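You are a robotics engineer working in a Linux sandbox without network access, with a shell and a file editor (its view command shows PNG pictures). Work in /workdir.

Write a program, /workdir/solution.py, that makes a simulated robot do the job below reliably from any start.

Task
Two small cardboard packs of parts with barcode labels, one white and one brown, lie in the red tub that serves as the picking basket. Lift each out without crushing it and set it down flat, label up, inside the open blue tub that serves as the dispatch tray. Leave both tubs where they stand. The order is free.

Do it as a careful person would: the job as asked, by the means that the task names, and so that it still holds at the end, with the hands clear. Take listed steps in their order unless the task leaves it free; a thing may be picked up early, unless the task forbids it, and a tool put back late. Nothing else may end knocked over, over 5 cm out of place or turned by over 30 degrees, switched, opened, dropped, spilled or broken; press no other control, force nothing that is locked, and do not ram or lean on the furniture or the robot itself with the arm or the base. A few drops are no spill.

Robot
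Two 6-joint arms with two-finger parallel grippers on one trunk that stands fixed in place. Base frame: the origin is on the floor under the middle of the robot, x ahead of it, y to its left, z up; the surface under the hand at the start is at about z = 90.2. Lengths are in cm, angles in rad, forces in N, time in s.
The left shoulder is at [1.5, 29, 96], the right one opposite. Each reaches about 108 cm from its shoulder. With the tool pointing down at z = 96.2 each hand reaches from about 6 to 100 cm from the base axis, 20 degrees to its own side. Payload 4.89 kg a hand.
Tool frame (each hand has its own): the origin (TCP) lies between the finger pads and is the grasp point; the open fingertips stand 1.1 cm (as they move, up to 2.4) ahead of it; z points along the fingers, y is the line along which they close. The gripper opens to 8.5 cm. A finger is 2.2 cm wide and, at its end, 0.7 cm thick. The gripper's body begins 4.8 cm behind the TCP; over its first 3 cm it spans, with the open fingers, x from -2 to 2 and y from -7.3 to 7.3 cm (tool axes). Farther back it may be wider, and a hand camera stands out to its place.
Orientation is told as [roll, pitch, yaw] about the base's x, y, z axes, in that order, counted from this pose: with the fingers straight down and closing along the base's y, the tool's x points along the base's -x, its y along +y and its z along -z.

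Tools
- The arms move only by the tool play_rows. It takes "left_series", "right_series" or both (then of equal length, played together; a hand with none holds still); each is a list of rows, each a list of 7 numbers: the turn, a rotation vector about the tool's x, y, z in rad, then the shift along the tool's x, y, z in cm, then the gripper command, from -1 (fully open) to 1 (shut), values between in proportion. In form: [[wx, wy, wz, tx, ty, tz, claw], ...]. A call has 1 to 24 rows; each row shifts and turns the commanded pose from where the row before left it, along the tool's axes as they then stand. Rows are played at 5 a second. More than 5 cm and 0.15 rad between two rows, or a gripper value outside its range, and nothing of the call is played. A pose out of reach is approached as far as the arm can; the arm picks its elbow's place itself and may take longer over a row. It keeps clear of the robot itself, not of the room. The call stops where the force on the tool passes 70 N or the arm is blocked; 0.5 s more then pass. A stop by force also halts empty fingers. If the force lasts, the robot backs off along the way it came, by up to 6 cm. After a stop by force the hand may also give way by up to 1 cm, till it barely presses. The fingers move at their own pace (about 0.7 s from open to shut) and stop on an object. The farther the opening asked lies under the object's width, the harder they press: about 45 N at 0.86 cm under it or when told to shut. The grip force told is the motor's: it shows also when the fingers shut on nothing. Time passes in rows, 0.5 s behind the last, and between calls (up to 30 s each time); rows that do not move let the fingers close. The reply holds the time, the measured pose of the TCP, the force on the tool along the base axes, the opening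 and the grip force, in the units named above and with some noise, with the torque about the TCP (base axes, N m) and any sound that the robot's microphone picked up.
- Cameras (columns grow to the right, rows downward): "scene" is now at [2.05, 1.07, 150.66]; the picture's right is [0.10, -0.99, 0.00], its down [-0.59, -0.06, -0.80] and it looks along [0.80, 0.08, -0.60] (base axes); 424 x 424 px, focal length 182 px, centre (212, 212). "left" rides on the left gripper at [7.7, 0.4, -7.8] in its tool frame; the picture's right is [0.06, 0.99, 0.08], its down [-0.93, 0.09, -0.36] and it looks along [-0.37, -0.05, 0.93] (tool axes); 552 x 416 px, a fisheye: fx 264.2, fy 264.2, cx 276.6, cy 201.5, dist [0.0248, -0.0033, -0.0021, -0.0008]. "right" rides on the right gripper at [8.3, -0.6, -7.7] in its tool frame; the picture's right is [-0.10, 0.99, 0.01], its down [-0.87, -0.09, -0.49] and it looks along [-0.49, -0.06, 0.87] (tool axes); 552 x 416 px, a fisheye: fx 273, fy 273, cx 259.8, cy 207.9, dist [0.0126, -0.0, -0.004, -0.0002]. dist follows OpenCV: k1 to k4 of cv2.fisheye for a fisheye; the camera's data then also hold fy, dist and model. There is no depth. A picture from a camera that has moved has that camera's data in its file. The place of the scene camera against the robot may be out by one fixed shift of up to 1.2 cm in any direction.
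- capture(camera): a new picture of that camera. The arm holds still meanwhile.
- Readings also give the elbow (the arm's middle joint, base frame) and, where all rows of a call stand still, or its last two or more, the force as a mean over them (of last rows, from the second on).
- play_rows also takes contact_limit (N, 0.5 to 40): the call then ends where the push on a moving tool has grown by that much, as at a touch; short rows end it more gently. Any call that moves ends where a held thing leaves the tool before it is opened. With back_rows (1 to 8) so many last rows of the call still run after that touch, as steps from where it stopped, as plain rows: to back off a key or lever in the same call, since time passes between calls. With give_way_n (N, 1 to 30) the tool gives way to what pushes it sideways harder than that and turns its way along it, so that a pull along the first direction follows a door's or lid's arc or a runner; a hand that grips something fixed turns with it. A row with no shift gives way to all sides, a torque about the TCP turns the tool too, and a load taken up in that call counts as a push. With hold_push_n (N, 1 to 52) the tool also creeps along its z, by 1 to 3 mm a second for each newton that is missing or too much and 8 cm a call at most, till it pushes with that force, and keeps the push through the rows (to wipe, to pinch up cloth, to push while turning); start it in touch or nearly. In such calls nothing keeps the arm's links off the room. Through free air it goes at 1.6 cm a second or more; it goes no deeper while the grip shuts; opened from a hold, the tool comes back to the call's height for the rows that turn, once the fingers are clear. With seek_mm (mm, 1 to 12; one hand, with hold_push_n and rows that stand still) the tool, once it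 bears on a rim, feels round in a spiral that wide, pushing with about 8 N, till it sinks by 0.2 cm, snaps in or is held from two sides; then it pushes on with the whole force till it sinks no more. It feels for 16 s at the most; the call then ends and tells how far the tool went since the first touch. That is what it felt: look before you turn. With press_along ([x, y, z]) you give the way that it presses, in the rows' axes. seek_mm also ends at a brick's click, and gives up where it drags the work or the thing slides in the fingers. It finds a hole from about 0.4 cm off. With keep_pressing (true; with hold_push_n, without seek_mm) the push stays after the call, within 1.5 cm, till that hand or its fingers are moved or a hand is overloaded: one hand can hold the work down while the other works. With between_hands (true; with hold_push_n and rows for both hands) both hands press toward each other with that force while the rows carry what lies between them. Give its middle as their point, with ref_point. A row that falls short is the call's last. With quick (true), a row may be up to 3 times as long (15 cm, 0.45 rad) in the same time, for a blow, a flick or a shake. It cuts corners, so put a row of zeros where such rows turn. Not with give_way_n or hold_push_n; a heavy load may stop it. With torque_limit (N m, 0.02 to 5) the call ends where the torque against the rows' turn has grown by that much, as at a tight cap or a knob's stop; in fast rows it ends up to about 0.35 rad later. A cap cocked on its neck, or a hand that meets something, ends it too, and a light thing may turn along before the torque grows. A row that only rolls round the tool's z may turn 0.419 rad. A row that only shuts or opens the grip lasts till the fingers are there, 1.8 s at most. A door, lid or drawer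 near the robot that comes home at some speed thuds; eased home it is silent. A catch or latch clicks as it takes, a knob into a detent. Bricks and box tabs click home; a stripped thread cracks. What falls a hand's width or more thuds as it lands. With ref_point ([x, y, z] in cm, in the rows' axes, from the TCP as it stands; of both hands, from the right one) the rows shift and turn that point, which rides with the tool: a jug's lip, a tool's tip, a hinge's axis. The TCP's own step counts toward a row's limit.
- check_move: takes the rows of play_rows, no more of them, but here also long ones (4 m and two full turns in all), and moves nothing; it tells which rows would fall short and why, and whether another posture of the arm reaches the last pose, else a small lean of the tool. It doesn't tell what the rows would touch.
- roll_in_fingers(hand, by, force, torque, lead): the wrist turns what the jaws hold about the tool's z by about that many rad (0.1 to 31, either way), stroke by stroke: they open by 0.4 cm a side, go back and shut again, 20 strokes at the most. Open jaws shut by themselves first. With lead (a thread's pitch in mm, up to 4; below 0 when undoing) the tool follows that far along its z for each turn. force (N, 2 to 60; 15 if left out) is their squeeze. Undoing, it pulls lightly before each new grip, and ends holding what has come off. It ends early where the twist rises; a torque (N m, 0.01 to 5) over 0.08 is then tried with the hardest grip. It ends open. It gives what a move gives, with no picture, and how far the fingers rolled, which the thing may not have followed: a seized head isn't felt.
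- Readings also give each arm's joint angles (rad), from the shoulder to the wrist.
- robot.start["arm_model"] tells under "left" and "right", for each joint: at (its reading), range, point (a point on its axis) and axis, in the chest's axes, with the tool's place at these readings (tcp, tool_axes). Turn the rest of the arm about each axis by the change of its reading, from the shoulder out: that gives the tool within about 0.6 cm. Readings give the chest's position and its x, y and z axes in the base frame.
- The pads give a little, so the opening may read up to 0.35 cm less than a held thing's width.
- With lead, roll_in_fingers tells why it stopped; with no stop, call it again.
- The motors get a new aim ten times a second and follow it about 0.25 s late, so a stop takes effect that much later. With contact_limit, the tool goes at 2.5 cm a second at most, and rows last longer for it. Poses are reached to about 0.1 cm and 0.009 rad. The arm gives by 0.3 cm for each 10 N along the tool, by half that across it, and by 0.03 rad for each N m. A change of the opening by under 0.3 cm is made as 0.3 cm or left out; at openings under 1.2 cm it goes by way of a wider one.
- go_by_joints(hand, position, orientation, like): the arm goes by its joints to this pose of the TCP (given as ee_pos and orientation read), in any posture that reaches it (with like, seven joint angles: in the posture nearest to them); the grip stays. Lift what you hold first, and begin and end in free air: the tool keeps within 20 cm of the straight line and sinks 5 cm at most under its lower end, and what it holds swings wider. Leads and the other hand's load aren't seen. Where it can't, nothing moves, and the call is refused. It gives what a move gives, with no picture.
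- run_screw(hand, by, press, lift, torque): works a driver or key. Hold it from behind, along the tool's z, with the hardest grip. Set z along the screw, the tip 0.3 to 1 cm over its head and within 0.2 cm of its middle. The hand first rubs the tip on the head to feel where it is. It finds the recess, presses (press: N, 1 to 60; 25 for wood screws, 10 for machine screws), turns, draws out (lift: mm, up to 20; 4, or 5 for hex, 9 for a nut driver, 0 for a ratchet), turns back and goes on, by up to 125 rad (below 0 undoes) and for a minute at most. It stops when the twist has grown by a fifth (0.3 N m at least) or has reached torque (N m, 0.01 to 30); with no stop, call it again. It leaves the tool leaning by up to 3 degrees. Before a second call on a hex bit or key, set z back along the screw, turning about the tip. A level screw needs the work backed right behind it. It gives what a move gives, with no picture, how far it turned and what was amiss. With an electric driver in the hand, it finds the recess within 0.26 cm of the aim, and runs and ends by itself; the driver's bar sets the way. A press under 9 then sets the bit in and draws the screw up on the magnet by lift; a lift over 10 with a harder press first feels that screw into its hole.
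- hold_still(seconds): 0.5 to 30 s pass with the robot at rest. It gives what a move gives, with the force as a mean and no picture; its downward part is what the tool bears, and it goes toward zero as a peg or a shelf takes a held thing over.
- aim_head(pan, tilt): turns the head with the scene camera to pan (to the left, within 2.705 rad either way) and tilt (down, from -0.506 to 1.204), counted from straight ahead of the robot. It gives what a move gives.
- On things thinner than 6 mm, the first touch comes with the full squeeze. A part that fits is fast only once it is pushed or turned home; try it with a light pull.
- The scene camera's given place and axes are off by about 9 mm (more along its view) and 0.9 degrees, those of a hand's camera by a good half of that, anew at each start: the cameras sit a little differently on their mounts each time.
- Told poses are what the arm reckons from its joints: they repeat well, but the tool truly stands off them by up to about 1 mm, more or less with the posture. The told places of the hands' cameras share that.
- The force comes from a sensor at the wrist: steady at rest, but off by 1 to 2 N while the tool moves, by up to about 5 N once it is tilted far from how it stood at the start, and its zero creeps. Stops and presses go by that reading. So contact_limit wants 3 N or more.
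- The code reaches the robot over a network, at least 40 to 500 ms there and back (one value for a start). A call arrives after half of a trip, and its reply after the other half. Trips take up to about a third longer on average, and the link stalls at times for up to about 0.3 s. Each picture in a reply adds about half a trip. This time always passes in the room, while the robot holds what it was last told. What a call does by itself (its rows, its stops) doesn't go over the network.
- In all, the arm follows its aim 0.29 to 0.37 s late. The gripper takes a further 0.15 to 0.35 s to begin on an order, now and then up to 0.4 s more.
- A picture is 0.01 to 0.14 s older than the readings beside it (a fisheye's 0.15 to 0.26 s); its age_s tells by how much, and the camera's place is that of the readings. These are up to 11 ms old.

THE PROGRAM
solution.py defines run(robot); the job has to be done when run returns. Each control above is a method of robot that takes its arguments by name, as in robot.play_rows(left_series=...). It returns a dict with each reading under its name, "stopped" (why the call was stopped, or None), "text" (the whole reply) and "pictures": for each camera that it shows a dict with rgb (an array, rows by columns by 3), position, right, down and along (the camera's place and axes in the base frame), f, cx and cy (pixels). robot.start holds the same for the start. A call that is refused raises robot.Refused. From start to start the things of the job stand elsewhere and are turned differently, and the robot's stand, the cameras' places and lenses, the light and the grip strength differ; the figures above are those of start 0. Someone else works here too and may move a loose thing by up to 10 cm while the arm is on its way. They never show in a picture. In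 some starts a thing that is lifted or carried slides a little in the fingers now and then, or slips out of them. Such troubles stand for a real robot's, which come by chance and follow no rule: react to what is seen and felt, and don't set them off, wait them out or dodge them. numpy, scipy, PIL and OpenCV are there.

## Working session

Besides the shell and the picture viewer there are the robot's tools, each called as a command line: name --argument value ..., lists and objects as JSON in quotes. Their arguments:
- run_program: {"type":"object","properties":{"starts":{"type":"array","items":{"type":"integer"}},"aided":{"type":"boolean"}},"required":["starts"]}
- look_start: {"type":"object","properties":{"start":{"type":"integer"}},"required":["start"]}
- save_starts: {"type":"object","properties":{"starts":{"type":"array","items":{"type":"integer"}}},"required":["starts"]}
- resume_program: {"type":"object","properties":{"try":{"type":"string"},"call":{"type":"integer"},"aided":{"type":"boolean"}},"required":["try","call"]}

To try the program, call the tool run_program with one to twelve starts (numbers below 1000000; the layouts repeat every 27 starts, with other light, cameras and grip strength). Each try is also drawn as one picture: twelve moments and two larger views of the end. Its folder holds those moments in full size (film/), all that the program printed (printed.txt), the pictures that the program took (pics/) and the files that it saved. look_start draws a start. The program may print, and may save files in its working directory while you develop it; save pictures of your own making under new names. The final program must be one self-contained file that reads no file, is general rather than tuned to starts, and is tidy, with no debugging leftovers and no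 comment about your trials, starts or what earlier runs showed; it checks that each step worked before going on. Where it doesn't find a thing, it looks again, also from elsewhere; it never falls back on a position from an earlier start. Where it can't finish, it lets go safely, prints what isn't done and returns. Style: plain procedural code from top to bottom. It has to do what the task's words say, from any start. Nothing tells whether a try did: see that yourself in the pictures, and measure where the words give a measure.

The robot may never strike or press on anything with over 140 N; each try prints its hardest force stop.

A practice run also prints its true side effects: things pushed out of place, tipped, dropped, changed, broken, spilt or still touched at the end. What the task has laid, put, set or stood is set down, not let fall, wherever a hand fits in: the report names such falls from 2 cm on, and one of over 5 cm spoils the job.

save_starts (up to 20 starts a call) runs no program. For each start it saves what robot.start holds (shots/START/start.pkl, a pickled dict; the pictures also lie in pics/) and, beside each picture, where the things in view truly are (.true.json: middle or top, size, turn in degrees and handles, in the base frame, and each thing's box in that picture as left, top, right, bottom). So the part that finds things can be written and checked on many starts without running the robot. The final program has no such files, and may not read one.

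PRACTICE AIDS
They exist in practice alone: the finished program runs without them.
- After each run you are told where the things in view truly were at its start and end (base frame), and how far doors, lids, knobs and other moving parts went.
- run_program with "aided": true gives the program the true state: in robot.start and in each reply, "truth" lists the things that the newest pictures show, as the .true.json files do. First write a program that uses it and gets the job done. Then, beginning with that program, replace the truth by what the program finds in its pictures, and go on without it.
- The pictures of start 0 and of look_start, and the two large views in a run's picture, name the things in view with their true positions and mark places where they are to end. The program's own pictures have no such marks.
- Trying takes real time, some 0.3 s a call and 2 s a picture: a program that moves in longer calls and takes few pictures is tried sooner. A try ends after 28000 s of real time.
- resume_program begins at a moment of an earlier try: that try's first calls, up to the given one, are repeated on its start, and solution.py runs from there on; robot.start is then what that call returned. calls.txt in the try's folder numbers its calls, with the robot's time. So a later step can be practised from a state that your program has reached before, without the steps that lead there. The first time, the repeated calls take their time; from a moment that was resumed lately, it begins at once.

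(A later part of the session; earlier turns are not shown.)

```bash
cd /workdir && ls && ls dev && cat dev/build.sh && wc -l dev/*.py && cat dev/motion.py
```

```text
dev
pics
runs
shots
solution.py
start0
aided_main.py
build.sh
ev.py
exp_drag.py
exp_grip.py
exp_grip2.py
exp_grip3.py
exp_grip4.py
exp_hand.py
exp_shove.py
geo.py
lib.py
main.py
main_v1.py
mont.py
motion.py
motion_v1.py
plantest.py
show.py
summ.py
t10.py
t2.py
t3.py
t4.py
t5.py
t6.py
t7.py
t8.py
t9.py
t_pack.py
t_pack2.py
t_tub.py
trace.py
var1.py
vision.py
vision_v1.py
cd /workdir; if [ "$1" = final ]; then cat dev/motion.py dev/vision.py dev/main.py > solution.py; else cat dev/motion.py dev/vision.py dev/main.py dev/trace.py $1 > solution.py; fi; python3 -c "import solution" && wc -l solution.py
   148 dev/aided_main.py
    48 dev/ev.py
    34 dev/exp_drag.py
    30 dev/exp_grip.py
    31 dev/exp_grip2.py
    32 dev/exp_grip3.py
    17 dev/exp_grip4.py
    17 dev/exp_hand.py
    33 dev/exp_shove.py
    26 dev/geo.py
    36 dev/lib.py
   356 dev/main.py
   374 dev/main_v1.py
    12 dev/mont.py
   346 dev/motion.py
   344 dev/motion_v1.py
    19 dev/plantest.py
    12 dev/show.py
    16 dev/summ.py
    23 dev/t10.py
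    16 dev/t2.py
    11 dev/t3.py
     8 dev/t4.py
    11 dev/t5.py
    19 dev/t6.py
    16 dev/t7.py
    37 dev/t8.py
     9 dev/t9.py
    26 dev/t_pack.py
    31 dev/t_pack2.py
    14 dev/t_tub.py
    59 dev/trace.py
     8 dev/var1.py
   295 dev/vision.py
   265 dev/vision_v1.py
  2779 total
import itertools

import cv2
import numpy as np
from scipy.spatial.distance import cdist
from scipy.spatial.transform import Rotation

# Lengths are in cm, angles in rad, forces in N.
HANDS = ("left", "right")
TUBS = ("blue", "red")
UP = np.array([0.0, 0.0, 1.0])
TOOL_DOWN = np.diag([-1.0, 1.0, -1.0])
OPEN = 8.5
REACH = 80.0
TWIST = 2.97
PACK_SIZE = {"white": np.array([9.0, 6.5, 4.5]), "brown": np.array([8.0, 6.0, 5.0])}
TUB_FLOOR = np.array([13.1, 8.7])
TUB_MOUTH = np.array([15.35, 10.3])
TUB_RIM = np.array([16.2, 11.2])
TUB_HEIGHT = 14.1
RIM_EDGE = 13.6
TUB_BASE = 0.3
LABEL_PER_CM = 5
TABLE = 90.2
CARRY = 22.0
FREE_AHEAD = 62.0
MOST_SAG = 3.0
GRIP_FORCE = 2.0
SQUEEZES = np.linspace(0.08, 0.15, 8)
FINGER_STEP = 0.35
LEANS = (0.0, 0.17, -0.17, 0.35, -0.35, 0.5, -0.5)


class Trouble(Exception):
    """A step did not go as planned."""


def unit(v):
    return v / np.linalg.norm(v)


def turn(axis, angle):
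    return Rotation.from_rotvec(np.asarray(axis, float) * angle).as_matrix()


def box_corners(size):
    return np.array(list(itertools.product((-0.5, 0.5), repeat=3))) * size


def arm_dimensions(model, chest):
    """Base point and wrist offsets of one arm."""
    point, axis = np.array(model["point"]), np.array(model["axis"])
    wrist = (point[6] - point[5]) @ axis[5]
    return {"base": point[0] + chest, "offset": (point[6] - point[0]) @ axis[1], "wrist": abs(wrist),
            "tool": np.linalg.norm(model["tcp"] - point[5] - wrist * axis[5])}


def arm_posture(arm, p, z):
    """Heading, fifth axis, wrist points and stretch of the arm, for a TCP p with the fingers along z."""
    centre = p - arm["tool"] * z
    d = centre - arm["base"]
    heading = np.arctan2(d[1], d[0]) - np.arcsin(np.clip(arm["offset"] / np.hypot(d[0], d[1]), -1, 1))
    ahead = np.array([np.cos(heading), np.sin(heading), 0.0])
    across = np.array([-ahead[1], ahead[0], 0.0])
    fifth = unit(np.cross(z, across))
    inner = centre - arm["wrist"] * fifth
    outer = inner - arm["offset"] * across
    return ahead, fifth, np.array([centre, inner, outer]), np.linalg.norm(outer - arm["base"])


def twist_of(arm, p, R):
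    """Angle of the last joint, anticlockwise seen from above."""
    fifth = arm_posture(arm, p, R[:, 2])[1]
    return np.arctan2(np.cross(fifth, R[:, 0]) @ R[:, 2], -fifth @ R[:, 0])


def axes_in_reach(arm, p, z, twist):
    """Tool axes for this twist, with the fingers leaned outward from z as far as the reach demands."""
    for _ in range(40):
        ahead, fifth, _, stretch = arm_posture(arm, p, z)
        if stretch <= REACH:
            break
        z = turn(np.cross(ahead, UP), 0.02) @ z
    x = -turn(z, -twist) @ fifth
    return np.column_stack([x, np.cross(z, x), z])


def line(arm, start, goal, step):
    """Poses along a straight line; the last joint turns the way its range allows."""
    (p0, R0), (p1, R1) = start, goal
    t0, t1 = twist_of(arm, p0, R0), np.clip(twist_of(arm, p1, R1), -TWIST, TWIST)
    lean = np.linalg.norm(R1[:, 2] - R0[:, 2])
    count = int(np.ceil(max(np.linalg.norm(p1 - p0) / step, abs(t1 - t0) / 0.12, lean / 0.07, 1)))
    poses = []
    for s in np.arange(1, count + 1) / count:
        p = p0 + s * (p1 - p0)
        poses.append((p, axes_in_reach(arm, p, unit((1 - s) * R0[:, 2] + s * R1[:, 2]), t0 + s * (t1 - t0))))
    return poses


def tool_pose(job, hand):
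    reading = job["reading"]
    R = Rotation.from_euler("xyz", reading[hand + "_orientation"]).as_matrix() @ TOOL_DOWN
    return np.array(reading[hand + "_ee_pos"], float), R


def claw(opening):
    return float(np.clip(1 - 2 * opening / OPEN, -1, 1))


def play(job, hand, poses, **limits):
    """Play the poses as rows. Returns why the arm stopped early, or None."""
    p, R = tool_pose(job, hand)
    rows = []
    for p1, R1 in poses:
        spin = Rotation.from_matrix(R.T @ R1).as_rotvec()
        parts = int(max(np.linalg.norm(spin) / 0.145, np.linalg.norm(p1 - p) / 4.8)) + 1
        for k in range(parts):
            shift = (R @ turn(spin, k / parts)).T @ (p1 - p) / parts
            rows.append([*(spin / parts).tolist(), *shift.tolist(), claw(job["opening"][hand])])
        p, R = p1, R1
    for first in range(0, len(rows), 24):
        job["reading"] = job["robot"].play_rows(**{hand + "_series": rows[first:first + 24]}, **limits)
        if job["reading"]["stopped"]:
            return job["reading"]["stopped"]
    return None


def move(job, hand, goal, step=3.5, **limits):
    return play(job, hand, line(job["arms"][hand], tool_pose(job, hand), goal, step), **limits)


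def set_opening(job, hand, opening):
    """Order this opening, wait till the fingers rest, and return the grip force."""
    job["opening"][hand] = opening
    rows = [[0, 0, 0, 0, 0, 0, claw(opening)]] * 4
    for _ in range(4):
        before = job["reading"]
        job["reading"] = job["robot"].play_rows(**{hand + "_series": rows})
        width, force = (job["reading"][hand + key] for key in ("_gripper_width", "_gripper_force"))
        if abs(width - opening) < 0.15 or abs(width - before[hand + "_gripper_width"]) < 0.03 and force > 1:
            break
    return force


def travel(job, hand, goal, step=4.0):
    """Rise to the carrying height, cross over, and come down on the goal."""
    arm = job["arms"][hand]
    p, R = tool_pose(job, hand)
    level = job["table"] + CARRY
    stops = [(p, R)]
    if p[2] < level - 1:
        stops.append((np.array([p[0], p[1], level]), R))
    if goal[0][2] < level - 1:
        stops.append((np.array([goal[0][0], goal[0][1], level]), goal[1]))
    stops.append(goal)
    poses = [stops[0]]
    for stop in stops[1:]:
        poses += line(arm, poses[-1], stop, step)
    return play(job, hand, poses[1:])


def fingertip(opening):
    """How far the fingertips stand ahead of the TCP."""
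    return 1.1 + 1.3 * np.sqrt(max(0.0, 1 - (opening / OPEN) ** 2))


def hand_points(opening, camera):
    """Points on the outside of the gripper and its camera, in the tool frame."""
    tip, gap, shut = fingertip(opening), opening / 2, 1 - opening / OPEN
    profile = [(1.1, gap, tip), (1.1, gap + 0.75, tip), (1.1, gap + 0.9, tip - 2.2), (1.4, gap + 1.4, tip - 3.6),
               (1.4, gap + 3.1, tip - 4.7), (1.4, gap + 3.1, tip - 5.8), (1.4, 6.9 - 0.6 * shut, -8.5 + 2.3 * shut),
               (2.0, 4.5, -9.0), (2.0, 2.0, -4.8)]
    points = [(sx * x, sy * y, z) for x, y, z in profile for sx in (-1, 1) for sy in (-1, 1)]
    points += [(4.2 * np.cos(a), 4.2 * np.sin(a), z) for a in np.arange(8) * np.pi / 4 for z in (-8, -11, -14, -17)]
    plug = np.array([-4.4, 0.0, -11.4]) + box_corners(np.array([2.0, 4.0, 4.2]))
    return np.vstack([points, plug, camera + [0.4, 0.0, -1.3] + box_corners(np.array([3.8, 4.2, 3.8]))])


def in_tub_frame(tub, points):
    return (points - tub[:3]) @ turn(UP, tub[3])


def wall_depth(local):
    """How far points given in a tub's frame lie inside its sloping walls."""
    share = np.clip(local[..., 2:] / TUB_HEIGHT, 0, 1)
    return np.min(TUB_FLOOR + share * (TUB_MOUTH - TUB_FLOOR) - np.abs(local[..., :2]), axis=-1)


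def tub_holding(job, point):
    return next((name for name, tub in job["tubs"].items() if wall_depth(in_tub_frame(tub, point)) > 0), None)


def box_distance(pack, points):
    q = np.abs((points - pack["centre"]) @ pack["axes"]) - pack["size"] / 2
    return np.linalg.norm(np.maximum(q, 0), axis=-1) + np.minimum(q.max(axis=-1), 0)


def clearance(job, hand, pose, points, others):
    """Least distance of the tool's points and the wrist from the tubs and the other packs."""
    p, R = pose
    world = p + points @ R.T
    least = arm_posture(job["arms"][hand], p, R[:, 2])[2][:, 2].min() - job["table"] - TUB_HEIGHT - 4.5
    for tub in job["tubs"].values():
        local = in_tub_frame(tub, world)
        depth = wall_depth(local)
        beside = depth if wall_depth(in_tub_frame(tub, p)) > 0 else -depth - 2.0
        least = min(least, np.maximum(beside, local[:, 2] - TUB_HEIGHT).min())
    for pack in others:
        least = min(least, box_distance(pack, world).min())
    return least


def stop_cost(job, hand, pose, points, others):
    """Cost of going straight down to this pose and up again; infinite where it cannot be done."""
    arm = job["arms"][hand]
    p, R = pose
    twist = twist_of(arm, p, R)
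    if abs(twist) > TWIST or arm_posture(arm, p, R[:, 2])[3] > REACH:
        return np.inf
    least = clearance(job, hand, pose, points, others)
    for rise in (3, 6, 9, 12, 15, CARRY - 3):
        if least < 0.3:
            return np.inf
        q = p + rise * UP
        S = axes_in_reach(arm, q, R[:, 2], twist)
        least = min(least, clearance(job, hand, (q, S), points, others))
    extra_lean = np.linalg.norm(S[:, 2] - R[:, 2])
    if least < 0.3 or extra_lean > 0.5:
        return np.inf
    return 6 * max(0.0, 1.5 - least) ** 2 + 3 * extra_lean + 2 * max(0.0, abs(twist) - 2.8)


def upright_side(pack):
    return int(np.argmax(np.abs(pack["axes"][2])))


def hand_cost(job, hand):
    return 0.0 if hand == job["busy"] else 1.5


def grasp_options(job, pack, others, leans=LEANS):
    """Ways to take the pack, cheapest first, each with the pack's pose in the fingers."""
    options = []
    up = upright_side(pack)
    normal = pack["axes"][:, up] * np.sign(pack["axes"][2, up])
    height = pack["size"][up]
    middle = pack["centre"] + normal * max(3.0 - height / 2, height / 2 - 2.5)
    sides = [k for k in range(3) if k != up and pack["size"][k] < OPEN - 1.5]
    for hand, side, sign, lean in itertools.product(HANDS, sides, (1, -1), leans):
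        y = sign * pack["axes"][:, side]
        square = np.column_stack([np.cross(y, -normal), y, -normal]) @ turn([0, 1, 0], lean)
        width = pack["size"][side]
        points = hand_points(OPEN, job["cameras"][hand])
        cost, aside = stop_cost(job, hand, (middle, square), points, others), 0.0
        if cost > 1.5:
            cost, aside = min([(cost, 0.0)] + [
                (stop_cost(job, hand, (middle + shift * y, square), points, others) + 1.5, shift) for shift in (0.4, -0.4)])
        if np.isfinite(cost):
            options.append({"cost": cost + 4 * abs(lean) + hand_cost(job, hand), "hand": hand, "pose": (middle + aside * y, square), "width": width,
                            "held": (square.T @ (pack["centre"] - middle), square.T @ pack["axes"])})
    return sorted(options, key=lambda option: option["cost"])


def tool_pose_for(held, centre, axes):
    """Where the tool must be so that the held pack lies at this centre with these axes."""
    R = axes @ held[1].T
    return centre - R @ held[0], R


def place_cost(job, grasp, size, spot, others):
    hand, held = grasp["hand"], grasp["held"]
    points = np.vstack([hand_points(OPEN, job["cameras"][hand]), held[0] + box_corners(size) @ held[1].T])
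    return stop_cost(job, hand, tool_pose_for(held, *spot), points, others)


def tray_spots(job, size, end):
    """Flat, label-up poses in one half of the blue tub, each with a cost for lying off the best place."""
    tub = job["tubs"]["blue"]
    for along, aside, skew, flip in itertools.product((6.0, 7.0), (0.0,), (0.0, 0.2, -0.2), (0.0, np.pi)):
        centre = tub[:3] + turn(UP, tub[3]) @ [end * along, aside, TUB_BASE + size[2] / 2]
        yield (centre, turn(UP, tub[3] + skew + flip)), abs(along - 6.0) + 6 * abs(skew)


def best_move(job, pack, grasps, spots, others):
    """The cheapest pair of a grasp and a spot, or None."""
    best = None
    for grasp in grasps:
        for spot, extra in spots:
            if best and grasp["cost"] + extra >= best["cost"]:
                continue
            cost = grasp["cost"] + extra + place_cost(job, grasp, pack["size"], spot, others)
            if np.isfinite(cost) and (best is None or cost < best["cost"]):
                best = {"cost": cost, "grasp": grasp, "spot": spot}
    return best


def pack_room(job, pack, others):
    """Least distance of a lying pack from the tubs' walls and the other packs."""
    grid = np.array(list(itertools.product((-0.5, 0.0, 0.5), repeat=3)))
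    points = pack["centre"] + (grid * pack["size"]) @ pack["axes"].T
    gaps = [box_distance(other, points).min() for other in others]
    for tub in job["tubs"].values():
        depth = wall_depth(in_tub_frame(tub, points))
        gaps.append(depth.min() if wall_depth(in_tub_frame(tub, pack["centre"])) > 0 else -depth.max() - 0.5)
    return min(gaps)


def nudge_poses(job, pack, others, push):
    """The cheapest way to straddle the pack so that one finger draws it along by this vector, or None.

    Close to a wall the hand rolls away from it; where no gap is left, the finger stands on the pack's edge."""
    way, best = unit(push), None
    height, width = pack["size"][upright_side(pack)], pack["size"][np.argmax(np.abs(way @ pack["axes"]))]
    edge = pack["centre"] + UP * height / 2 - way * width / 2
    stances = ((0.1, 0.4), (0.2, 0.4), (0.28, 0.3), (0.28, 0.05), (0.36, 0.15), (0.36, -0.15), (0.36, -0.5), (0.36, -1.0))
    for (rank, (roll, gap)), hand, sign, lean in itertools.product(enumerate(stances), HANDS, (1, -1), LEANS):
        cost = 1.5 * rank + 4 * abs(lean) + hand_cost(job, hand)
        if best and cost >= best["cost"]:
            continue
        R = turn(np.cross(UP, way), roll) @ np.column_stack([np.cross(sign * way, -UP), sign * way, -UP])
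        R = R @ turn([0, 1, 0], lean)
        points = hand_points(OPEN, job["cameras"][hand])
        tip = R @ [0.0, -sign * OPEN / 2, fingertip(OPEN)]
        depth = min(1.7, height - 0.1 - tip[2] + (points @ R[2]).min())
        p = edge - depth * UP - (gap + depth * np.tan(roll)) * way - tip
        cost += 0.2 * sum(stop_cost(job, hand, (q, R), points, others) for q in (p, p + push))
        if np.isfinite(cost) and (best is None or cost < best["cost"]):
            best = {"cost": cost, "hand": hand, "pose": (p, R), "push": push + max(gap, 0.0) * way, "depth": depth}
    return best


def plan_nudge(job, pack, others):
    """A short sideways push to a place where the fingers fit round the pack, or None."""
    room = min(pack_room(job, pack, others), 0.3) - 0.1
    up, nudges = upright_side(pack), []
    sides = [k for k in range(3) if k != up and pack["size"][k] < OPEN - 1.5]
    for side, length in itertools.product(sides, (2.0, -2.0, 3.5, -3.5)):
        push = length * unit(pack["axes"][:, side] * [1, 1, 0])
        stages = [dict(pack, centre=pack["centre"] + share * push) for share in (0.5, 1.0)]
        if all(pack_room(job, stage, others) > room for stage in stages):
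            grasps = grasp_options(job, stages[-1], others)
            nudge = nudge_poses(job, pack, others, push) if grasps else None
            if nudge:
                nudges.append(dict(nudge, name=pack["name"], cost=nudge["cost"] + grasps[0]["cost"] + 0.1 * abs(length)))
    return min(nudges, key=lambda nudge: nudge["cost"], default=None)
```

```bash
cd /workdir && cat dev/vision.py
```

```text
def project(picture, points):
    """Pixel of each point; far outside the picture where the lens does not show it."""
    d = points - picture["position"]
    x, y, z = d @ picture["right"], d @ picture["down"], d @ picture["along"]
    radius = np.maximum(np.hypot(x, y), 1e-9)
    angle = np.arctan2(radius, z)
    if picture.get("model") == "fisheye":
        scale = angle * np.polyval([*picture["dist"][::-1], 1.0], angle ** 2) / radius
    else:
        scale = 1 / np.maximum(z, 1e-3)
    pixel = np.stack([picture["cx"] + picture["f"] * scale * x,
                      picture["cy"] + picture.get("fy", picture["f"]) * scale * y], axis=-1)
    return np.where(angle[..., None] < 1.07, pixel, -1000.0)


def colours_at(picture, pixels):
    """Colours at a grid of pixels, NaN outside the picture."""
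    if "smooth" not in picture:
        picture["smooth"] = cv2.GaussianBlur(picture["rgb"].astype(np.float32), (0, 0), 0.7) + 6
    return cv2.remap(picture["smooth"], pixels.astype(np.float32), None, cv2.INTER_LINEAR, borderValue=(np.nan,) * 3)


def tones(colours):
    """Brightness and two colour ratios, of which shadows change only the first."""
    return np.log(colours) @ np.array([[0.1, 1.0, 0.0], [0.1, -1.0, -1.0], [0.1, 0.0, 1.0]], np.float32)


def plane_points(centre, axes, half, per_cm):
    """A grid on the plane of the first two axes; columns run along the first."""
    u, v = (np.arange(-round(h * per_cm), round(h * per_cm) + 1) / per_cm for h in half)
    return centre + u[None, :, None] * axes[:, 0] + v[:, None, None] * axes[:, 1]


def turned(image, yaw):
    """A square plan, resampled so that its columns run along this yaw."""
    middle = (image.shape[0] - 1) / 2
    matrix = cv2.getRotationMatrix2D((middle, middle), np.degrees(yaw), 1.0)
    return cv2.warpAffine(image, matrix, image.shape[1::-1], borderValue=(np.nan,) * 3)


def outline_scores(plan, half, per_cm):
    """For each place of a plan, how clearly a rectangle's four sides show round it (0 to 1)."""
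    down, across = (np.linalg.norm(g, axis=-1) * per_cm for g in np.gradient(plan, axis=(0, 1)))
    total = 0.0
    for axis, step in ((1, across - down), (0, down - across)):
        strength = np.nan_to_num(np.clip(step, 0, None) / (np.abs(step) + 0.05 * per_cm), nan=0.2)
        length = int(1.6 * half[axis] * per_cm) | 1
        side = cv2.blur(strength.astype(np.float32), (1, length) if axis else (length, 1))
        side = cv2.dilate(side, np.ones((3, 3)))
        reach = round(half[1 - axis] * per_cm)
        total = total + np.sqrt(np.roll(side, reach, axis).clip(0)) + np.sqrt(np.roll(side, -reach, axis).clip(0))
    return (total / 4) ** 2


def tub_colour(colours, name):
    """How well colours suit the red or the blue tub (0 to 1)."""
    tone = tones(colours)
    red, blue = tone[..., 1], tone[..., 2]
    if name == "blue":
        return np.clip((blue - red) / 0.5 - 0.5, 0, 1)
    return np.clip(red / 0.15 - 1, 0, 1) * np.clip(1.5 + blue / np.maximum(red, 0.1), 0.2, 1)


def search_tub(pictures, name, table):
    """Rough poses of this tub, the likeliest first, from its rim and its colour in several pictures."""
    per_cm, half = 2.0, 90.0
    centre = np.array([55.0, 0.0, table + RIM_EDGE])
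    points = plane_points(centre, np.eye(3), (half, half), per_cm)
    plans = [colours_at(picture, project(picture, points)) for picture in pictures]
    shade = np.array([tub_colour(plan, name) for plan in plans])
    shade = (np.nansum(shade, axis=0) / np.isfinite(shade).sum(axis=0).clip(1)).astype(np.float32)
    shade[np.hypot(points[..., 0], points[..., 1]) > 108] = 0
    plans = [tones(plan) for plan in plans]
    peaks = []
    for yaw in np.arange(45) * np.pi / 45:
        outline = np.mean([outline_scores(turned(plan, yaw), TUB_RIM, per_cm) for plan in plans], axis=0)
        score = outline * cv2.blur(np.nan_to_num(turned(shade, yaw)), tuple((2 * per_cm * TUB_MOUTH).astype(int)))
        row, column = np.unravel_index(np.argmax(score), score.shape)
        place = centre + turn(UP, yaw) @ [column / per_cm - half, row / per_cm - half, -RIM_EDGE]
        peaks.append((score[row, column], np.array([*place, yaw])))
    peaks.sort(key=lambda peak: -peak[0])
    guesses = []
    for score, tub in peaks:
        if score >= 0.8 * peaks[0][0] and all(np.linalg.norm(tub[:2] - other[:2]) > 10 for other in guesses):
            guesses.append(tub)
    return guesses[:2]


def find_borders(picture, pixels, normal, reach):
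    """Where the thing ends along each outward normal, in pixels, and how clear that is (0 to 1).

    The colours just inside and outside the expected outline tell the thing from its background."""
    offsets = np.arange(-2 * reach - 4, 2 * reach + 4.1, max(0.5, reach / 8))
    grid = pixels[:, :, None] + offsets[:, None] * normal[:, None, None]
    profile = colours_at(picture, grid.reshape(-1, len(offsets), 2)).reshape(*grid.shape[:3], 3).mean(axis=1)
    valid = np.isfinite(profile[..., 0])
    profile = np.nan_to_num(profile, nan=1.0)
    tone = tones(profile) / 0.07
    likeness = []
    for side in (-1, 1):
        known = tone[valid & (side * offsets > 0.5 * reach + 1)][::3]
        distance = cdist(tone.reshape(-1, 3), known, "sqeuclidean")
        likeness.append(((1 + distance / 4) ** -3).sum(axis=1).reshape(valid.shape) / max(len(known), 1) + 1e-9)
    inside = np.where(valid, likeness[0] / (likeness[0] + likeness[1]), 0.5)
    gap = offsets[:, None] - offsets
    step = np.sign(gap) * np.exp(-0.5 * (gap / (1.5 + 0.5 * reach)) ** 2)
    drop = -2 * (inside - 0.5) @ step / np.abs(step).sum(axis=0).max()
    peak = np.argmax(drop * np.exp(-0.5 * (offsets / reach / 1.5) ** 2), axis=1)
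    contrast = np.linalg.norm(np.gradient(profile, axis=1), axis=-1) * np.abs(np.gradient(inside, axis=1)) ** 0.5
    mass = (np.abs(gap[peak]) < 2.1) * contrast ** 2 + 1e-12 * (gap[peak] == 0)
    seen = valid[:, np.abs(offsets) < reach].all(axis=1)
    return mass @ offsets / mass.sum(axis=1), seen * np.clip(2 * drop[np.arange(len(peak)), peak], 0, 1), seen


def fit_outline(picture, outline_of, centre, axes, slack, windows):
    """Move a model till its outline lies on that in the picture.

    outline_of(eye) gives short straight pieces in the model's frame, for a camera at eye.
    slack tells how far the first guess may be off: three shifts and three turns, along the base axes.
    Returns the pose and the share of the outline that the picture bears out."""
    change, prior = np.zeros(6), 1 / np.square(slack)

    def pose(change):
        return centre + change[:3], turn(change[3:], 1.0) @ axes

    def placed(points, change):
        p, R = pose(change)
        return p + points @ R.T

    for window in windows:
        p, R = pose(change)
        pieces = outline_of((picture["position"] - p) @ R)
        points = pieces[:, :1] + np.linspace(0, 1, 9)[:, None] * (pieces[:, 1:] - pieces[:, :1])
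        pixels = project(picture, placed(points, change))
        middle = placed(points.mean(axis=(0, 1)), change)
        normal = (pixels[:, -1] - pixels[:, 0]) @ [[0, 1], [-1, 0]]
        normal *= np.sign(((pixels[:, 4] - project(picture, middle)) * normal).sum(axis=1, keepdims=True))
        normal /= np.linalg.norm(normal, axis=1, keepdims=True) + 1e-9
        reach = np.clip(window * picture["f"] / np.linalg.norm(middle - picture["position"]), 2.0, 30.0)
        offset, clear, seen = find_borders(picture, pixels, normal, reach)

        def misses(change):
            return ((project(picture, placed(points[:, 4], change)) - pixels[:, 4]) * normal).sum(axis=1) - offset

        for spread in (2 * reach, reach, reach / 2):
            miss = misses(change)
            slope = np.column_stack([(misses(change + 1e-4 * e) - miss) / 1e-4 for e in np.eye(6)])
            weight = clear / (1 + (miss / spread) ** 2) ** 2 / spread ** 2
            change -= np.linalg.solve(slope.T @ (weight[:, None] * slope) + np.diag(prior),
                                      slope.T @ (weight * miss) + prior * change)
    support = np.sum(clear / (1 + (misses(change) / reach) ** 2)) / max(seen.sum(), 0.6 * len(seen))
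    return *pose(change), support


def chain(points):
    """The straight pieces between neighbouring points."""
    return np.stack([points[:-1], points[1:]], axis=1)


def rim_outline(_eye):
    """The outer edge of a tub's rim, which bows out at its +x end."""
    x, y = np.linspace(-13, 13, 11), np.linspace(-8, 8, 7)
    lines = [(x, TUB_RIM[1]), (x, -TUB_RIM[1]), (-TUB_RIM[0], y), (TUB_RIM[0] + 1.1 - (y / 8.5) ** 2, y)]
    return np.vstack([chain(np.column_stack(np.broadcast_arrays(u, v, RIM_EDGE))) for u, v in lines])


def fit_tub(picture, tub):
    """The tub's pose from its rim in one picture, and how well the rim shows there."""
    best, table = (tub, 0.0), tub[2]
    for windows in ((2.5, 2.0, 1.5, 1.0, 0.5, 0.25), (2.0, 1.0, 0.5, 0.25), (1.0, 0.5, 0.25)):
        x, y, _, yaw = best[0]
        for flip in (0.0, np.pi):
            centre, axes, support = fit_outline(picture, rim_outline, np.array([x, y, table]), turn(UP, yaw + flip),
                                                [3, 3, 1, 0.003, 0.003, 0.2], windows)
            if support > best[1]:
                best = np.array([*centre[:2], table, np.arctan2(axes[1, 0], axes[0, 0])]), support
    return best


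def measure_tub(picture, name, guess):
    """The tub's pose (x, y, z of its foot and its yaw) if rim and colour bear it out, else None."""
    tub, support = fit_tub(picture, guess)
    if support < 0.8:
        found = fit_tub(picture, search_tub([picture], name, guess[2])[0])
        tub, support = max((tub, support), found, key=lambda fit: fit[1])
    mouth = plane_points(tub[:3] + UP * RIM_EDGE, turn(UP, tub[3]), TUB_MOUTH, 1.0)
    colour = np.median(np.nan_to_num(tub_colour(colours_at(picture, project(picture, mouth)), name)))
    return tub if support > 0.7 and colour > 0.15 else None


def box_outline(size, eye):
    """The edges that part a box's seen faces from its hidden ones."""
    pieces = []
    for along, (a, b) in enumerate(((1, 2), (0, 2), (0, 1))):
        for side_a, side_b in itertools.product((-1, 1), repeat=2):
            if (side_a * eye[a] > size[a] / 2) != (side_b * eye[b] > size[b] / 2):
                points = np.zeros((int(size[along] / 1.3) + 1, 3))
                points[:, along] = np.linspace(-0.44, 0.44, len(points))
                points[:, a], points[:, b] = side_a / 2, side_b / 2
                pieces.append(chain(points * size))
    return np.vstack(pieces)


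def label_pattern(size):
    """The light and dark of a pack's label: title, barcode and number."""
    points = plane_points(np.zeros(3), np.eye(3), 0.42 * size[:2], LABEL_PER_CM) / size
    pattern = 0.0
    for half, low, high, ink in ((0.365, 0.19, 0.335, 0.45), (0.34, -0.243, 0.1, 0.7), (0.13, -0.39, -0.266, 0.3)):
        along = (half - np.abs(points[..., 0])) * size[0]
        across = np.minimum(points[..., 1] - low, high - points[..., 1]) * size[1]
        pattern = pattern - ink * np.clip(0.5 + 2.5 * along, 0, 1) * np.clip(0.5 + 2.5 * across, 0, 1)
    return (pattern - pattern.mean()).astype(np.float32)


def print_plan(picture, centre, axes, half):
    """A straightened view of a plane, whatever the light: how dark the print is, and which way its stripes run."""
    colours = colours_at(picture, project(picture, plane_points(centre, axes, half, 2 * LABEL_PER_CM)))
    light = np.nan_to_num(colours.min(axis=-1), nan=6.0)
    soft = cv2.GaussianBlur(light, (0, 0), 1.2)
    ink = soft / cv2.morphologyEx(soft, cv2.MORPH_CLOSE, np.ones((int(5.2 * LABEL_PER_CM) | 1,) * 2)) - 1
    down, across = np.gradient(np.log(light + 10))
    stripes = cv2.blur(np.dstack([across ** 2 - down ** 2, 2 * across * down, across ** 2 + down ** 2]), (5, 5))
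    return np.dstack([ink, stripes[..., :2] / (stripes[..., 2:] + 0.03 ** 2)])[::2, ::2].astype(np.float32)


def label_scores(plan, size, yaw):
    """How well a label that runs along the columns matches at each place of a plan turned by this yaw (up to 1)."""
    plan, pattern = np.nan_to_num(plan), label_pattern(size)
    ink, window = cv2.blur(plan[..., 0], (3, 1)), pattern.shape[::-1]
    spread = cv2.blur(ink ** 2, window) - cv2.blur(ink, window) ** 2
    layout = cv2.filter2D(ink, -1, pattern) / pattern.size / pattern.std() / np.sqrt(spread + 0.08 ** 2)
    barcode = (pattern < 0.9 * pattern.min()).astype(np.float32)
    stripes = cv2.filter2D(plan[..., 1] * np.cos(2 * yaw) + plan[..., 2] * np.sin(2 * yaw), -1, barcode / barcode.sum())
    return layout.clip(0) * np.sqrt(np.clip(0.25 + 0.75 * stripes, 0, 1))


def search_labels(picture, size, centre, half):
    """Likely poses of a pack that lies label up with its middle near this centre, the best first."""
    plan = print_plan(picture, centre + UP * size[2] / 2, np.eye(3), (half, half))
    peaks, poses = [], []
    for yaw in np.arange(72) * np.pi / 36:
        scores = label_scores(turned(plan, yaw), size, yaw)
        for _ in range(2):
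            _, score, _, place = cv2.minMaxLoc(scores)
            cv2.circle(scores, place, 4 * LABEL_PER_CM, 0.0, -1)
            peaks.append((score, centre + turn(UP, yaw)[:, :2] @ (np.array(place) / LABEL_PER_CM - half), turn(UP, yaw)))
    for score, middle, axes in sorted(peaks, key=lambda peak: -peak[0]):
        if score > 0.2 and all(np.linalg.norm(middle - other) > 3 for other, _ in poses):
            poses.append((middle, axes))
    return poses[:4]


def label_match(picture, pack):
    """How well the label shows on the pack's top (up to 1)."""
    size, axes = pack["size"], pack["axes"]
    scores = label_scores(print_plan(picture, pack["centre"] + axes[:, 2] * size[2] / 2, axes, (6, 6)), size, 0.0)
    middle = len(scores) // 2
    return scores[middle - 1:middle + 2, middle - 1:middle + 2].max()


def card_colour(picture, pack):
    """The colour of the card round the label, or None where the pack's top is not all in the picture."""
    size, axes = pack["size"], pack["axes"]
    top = plane_points(pack["centre"] + axes[:, 2] * size[2] / 2, axes, 0.49 * size[:2], 8)
    colours = colours_at(picture, project(picture, top)).reshape(-1, 3)
    seen = np.isfinite(colours[:, 0])
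    if seen.mean() < 0.9:
        return None
    colours = colours[seen]
    light = colours.prod(axis=1)
    _, green, blue = (colours / np.median(colours[light >= np.percentile(light, 70)], axis=0)).T
    return "brown" if np.percentile(green - blue, 88) > 0.105 else "white"


def fit_pack(picture, pack, tilt_slack=0.003, windows=(0.6, 0.4, 0.2, 0.1)):
    """The pack's pose from its outline in one picture, and how well the outline shows there."""
    centre, axes, support = fit_outline(picture, lambda eye: box_outline(pack["size"], eye), pack["centre"], pack["axes"],
                                        [1, 1, 1, tilt_slack, tilt_slack, 0.1], windows)
    return dict(pack, centre=centre, axes=axes), support


def measure_pack(picture, name, foot, half):
    """The pack that lies label up within half of this point of the floor, its distance judged by its size; or None."""
    size, best, found = PACK_SIZE[name], 1.1, None
    labels = search_labels(picture, size, foot + UP * size[2] / 2, half)
    for (middle, axes), along in itertools.product(labels, (0.0, 1.1, -1.1, 2.2, -2.2)):
        guess = {"name": name, "size": size, "centre": middle + along * axes[:, 0], "axes": axes}
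        pack, support = fit_pack(picture, guess)
        if support > 0.65 and card_colour(picture, pack) == name:
            label = label_match(picture, pack)
            if label > 0.2 and support + label > best:
                best, found = support + label, pack
    return found and fit_pack(picture, found, windows=(0.3, 0.2, 0.1))[0]
```

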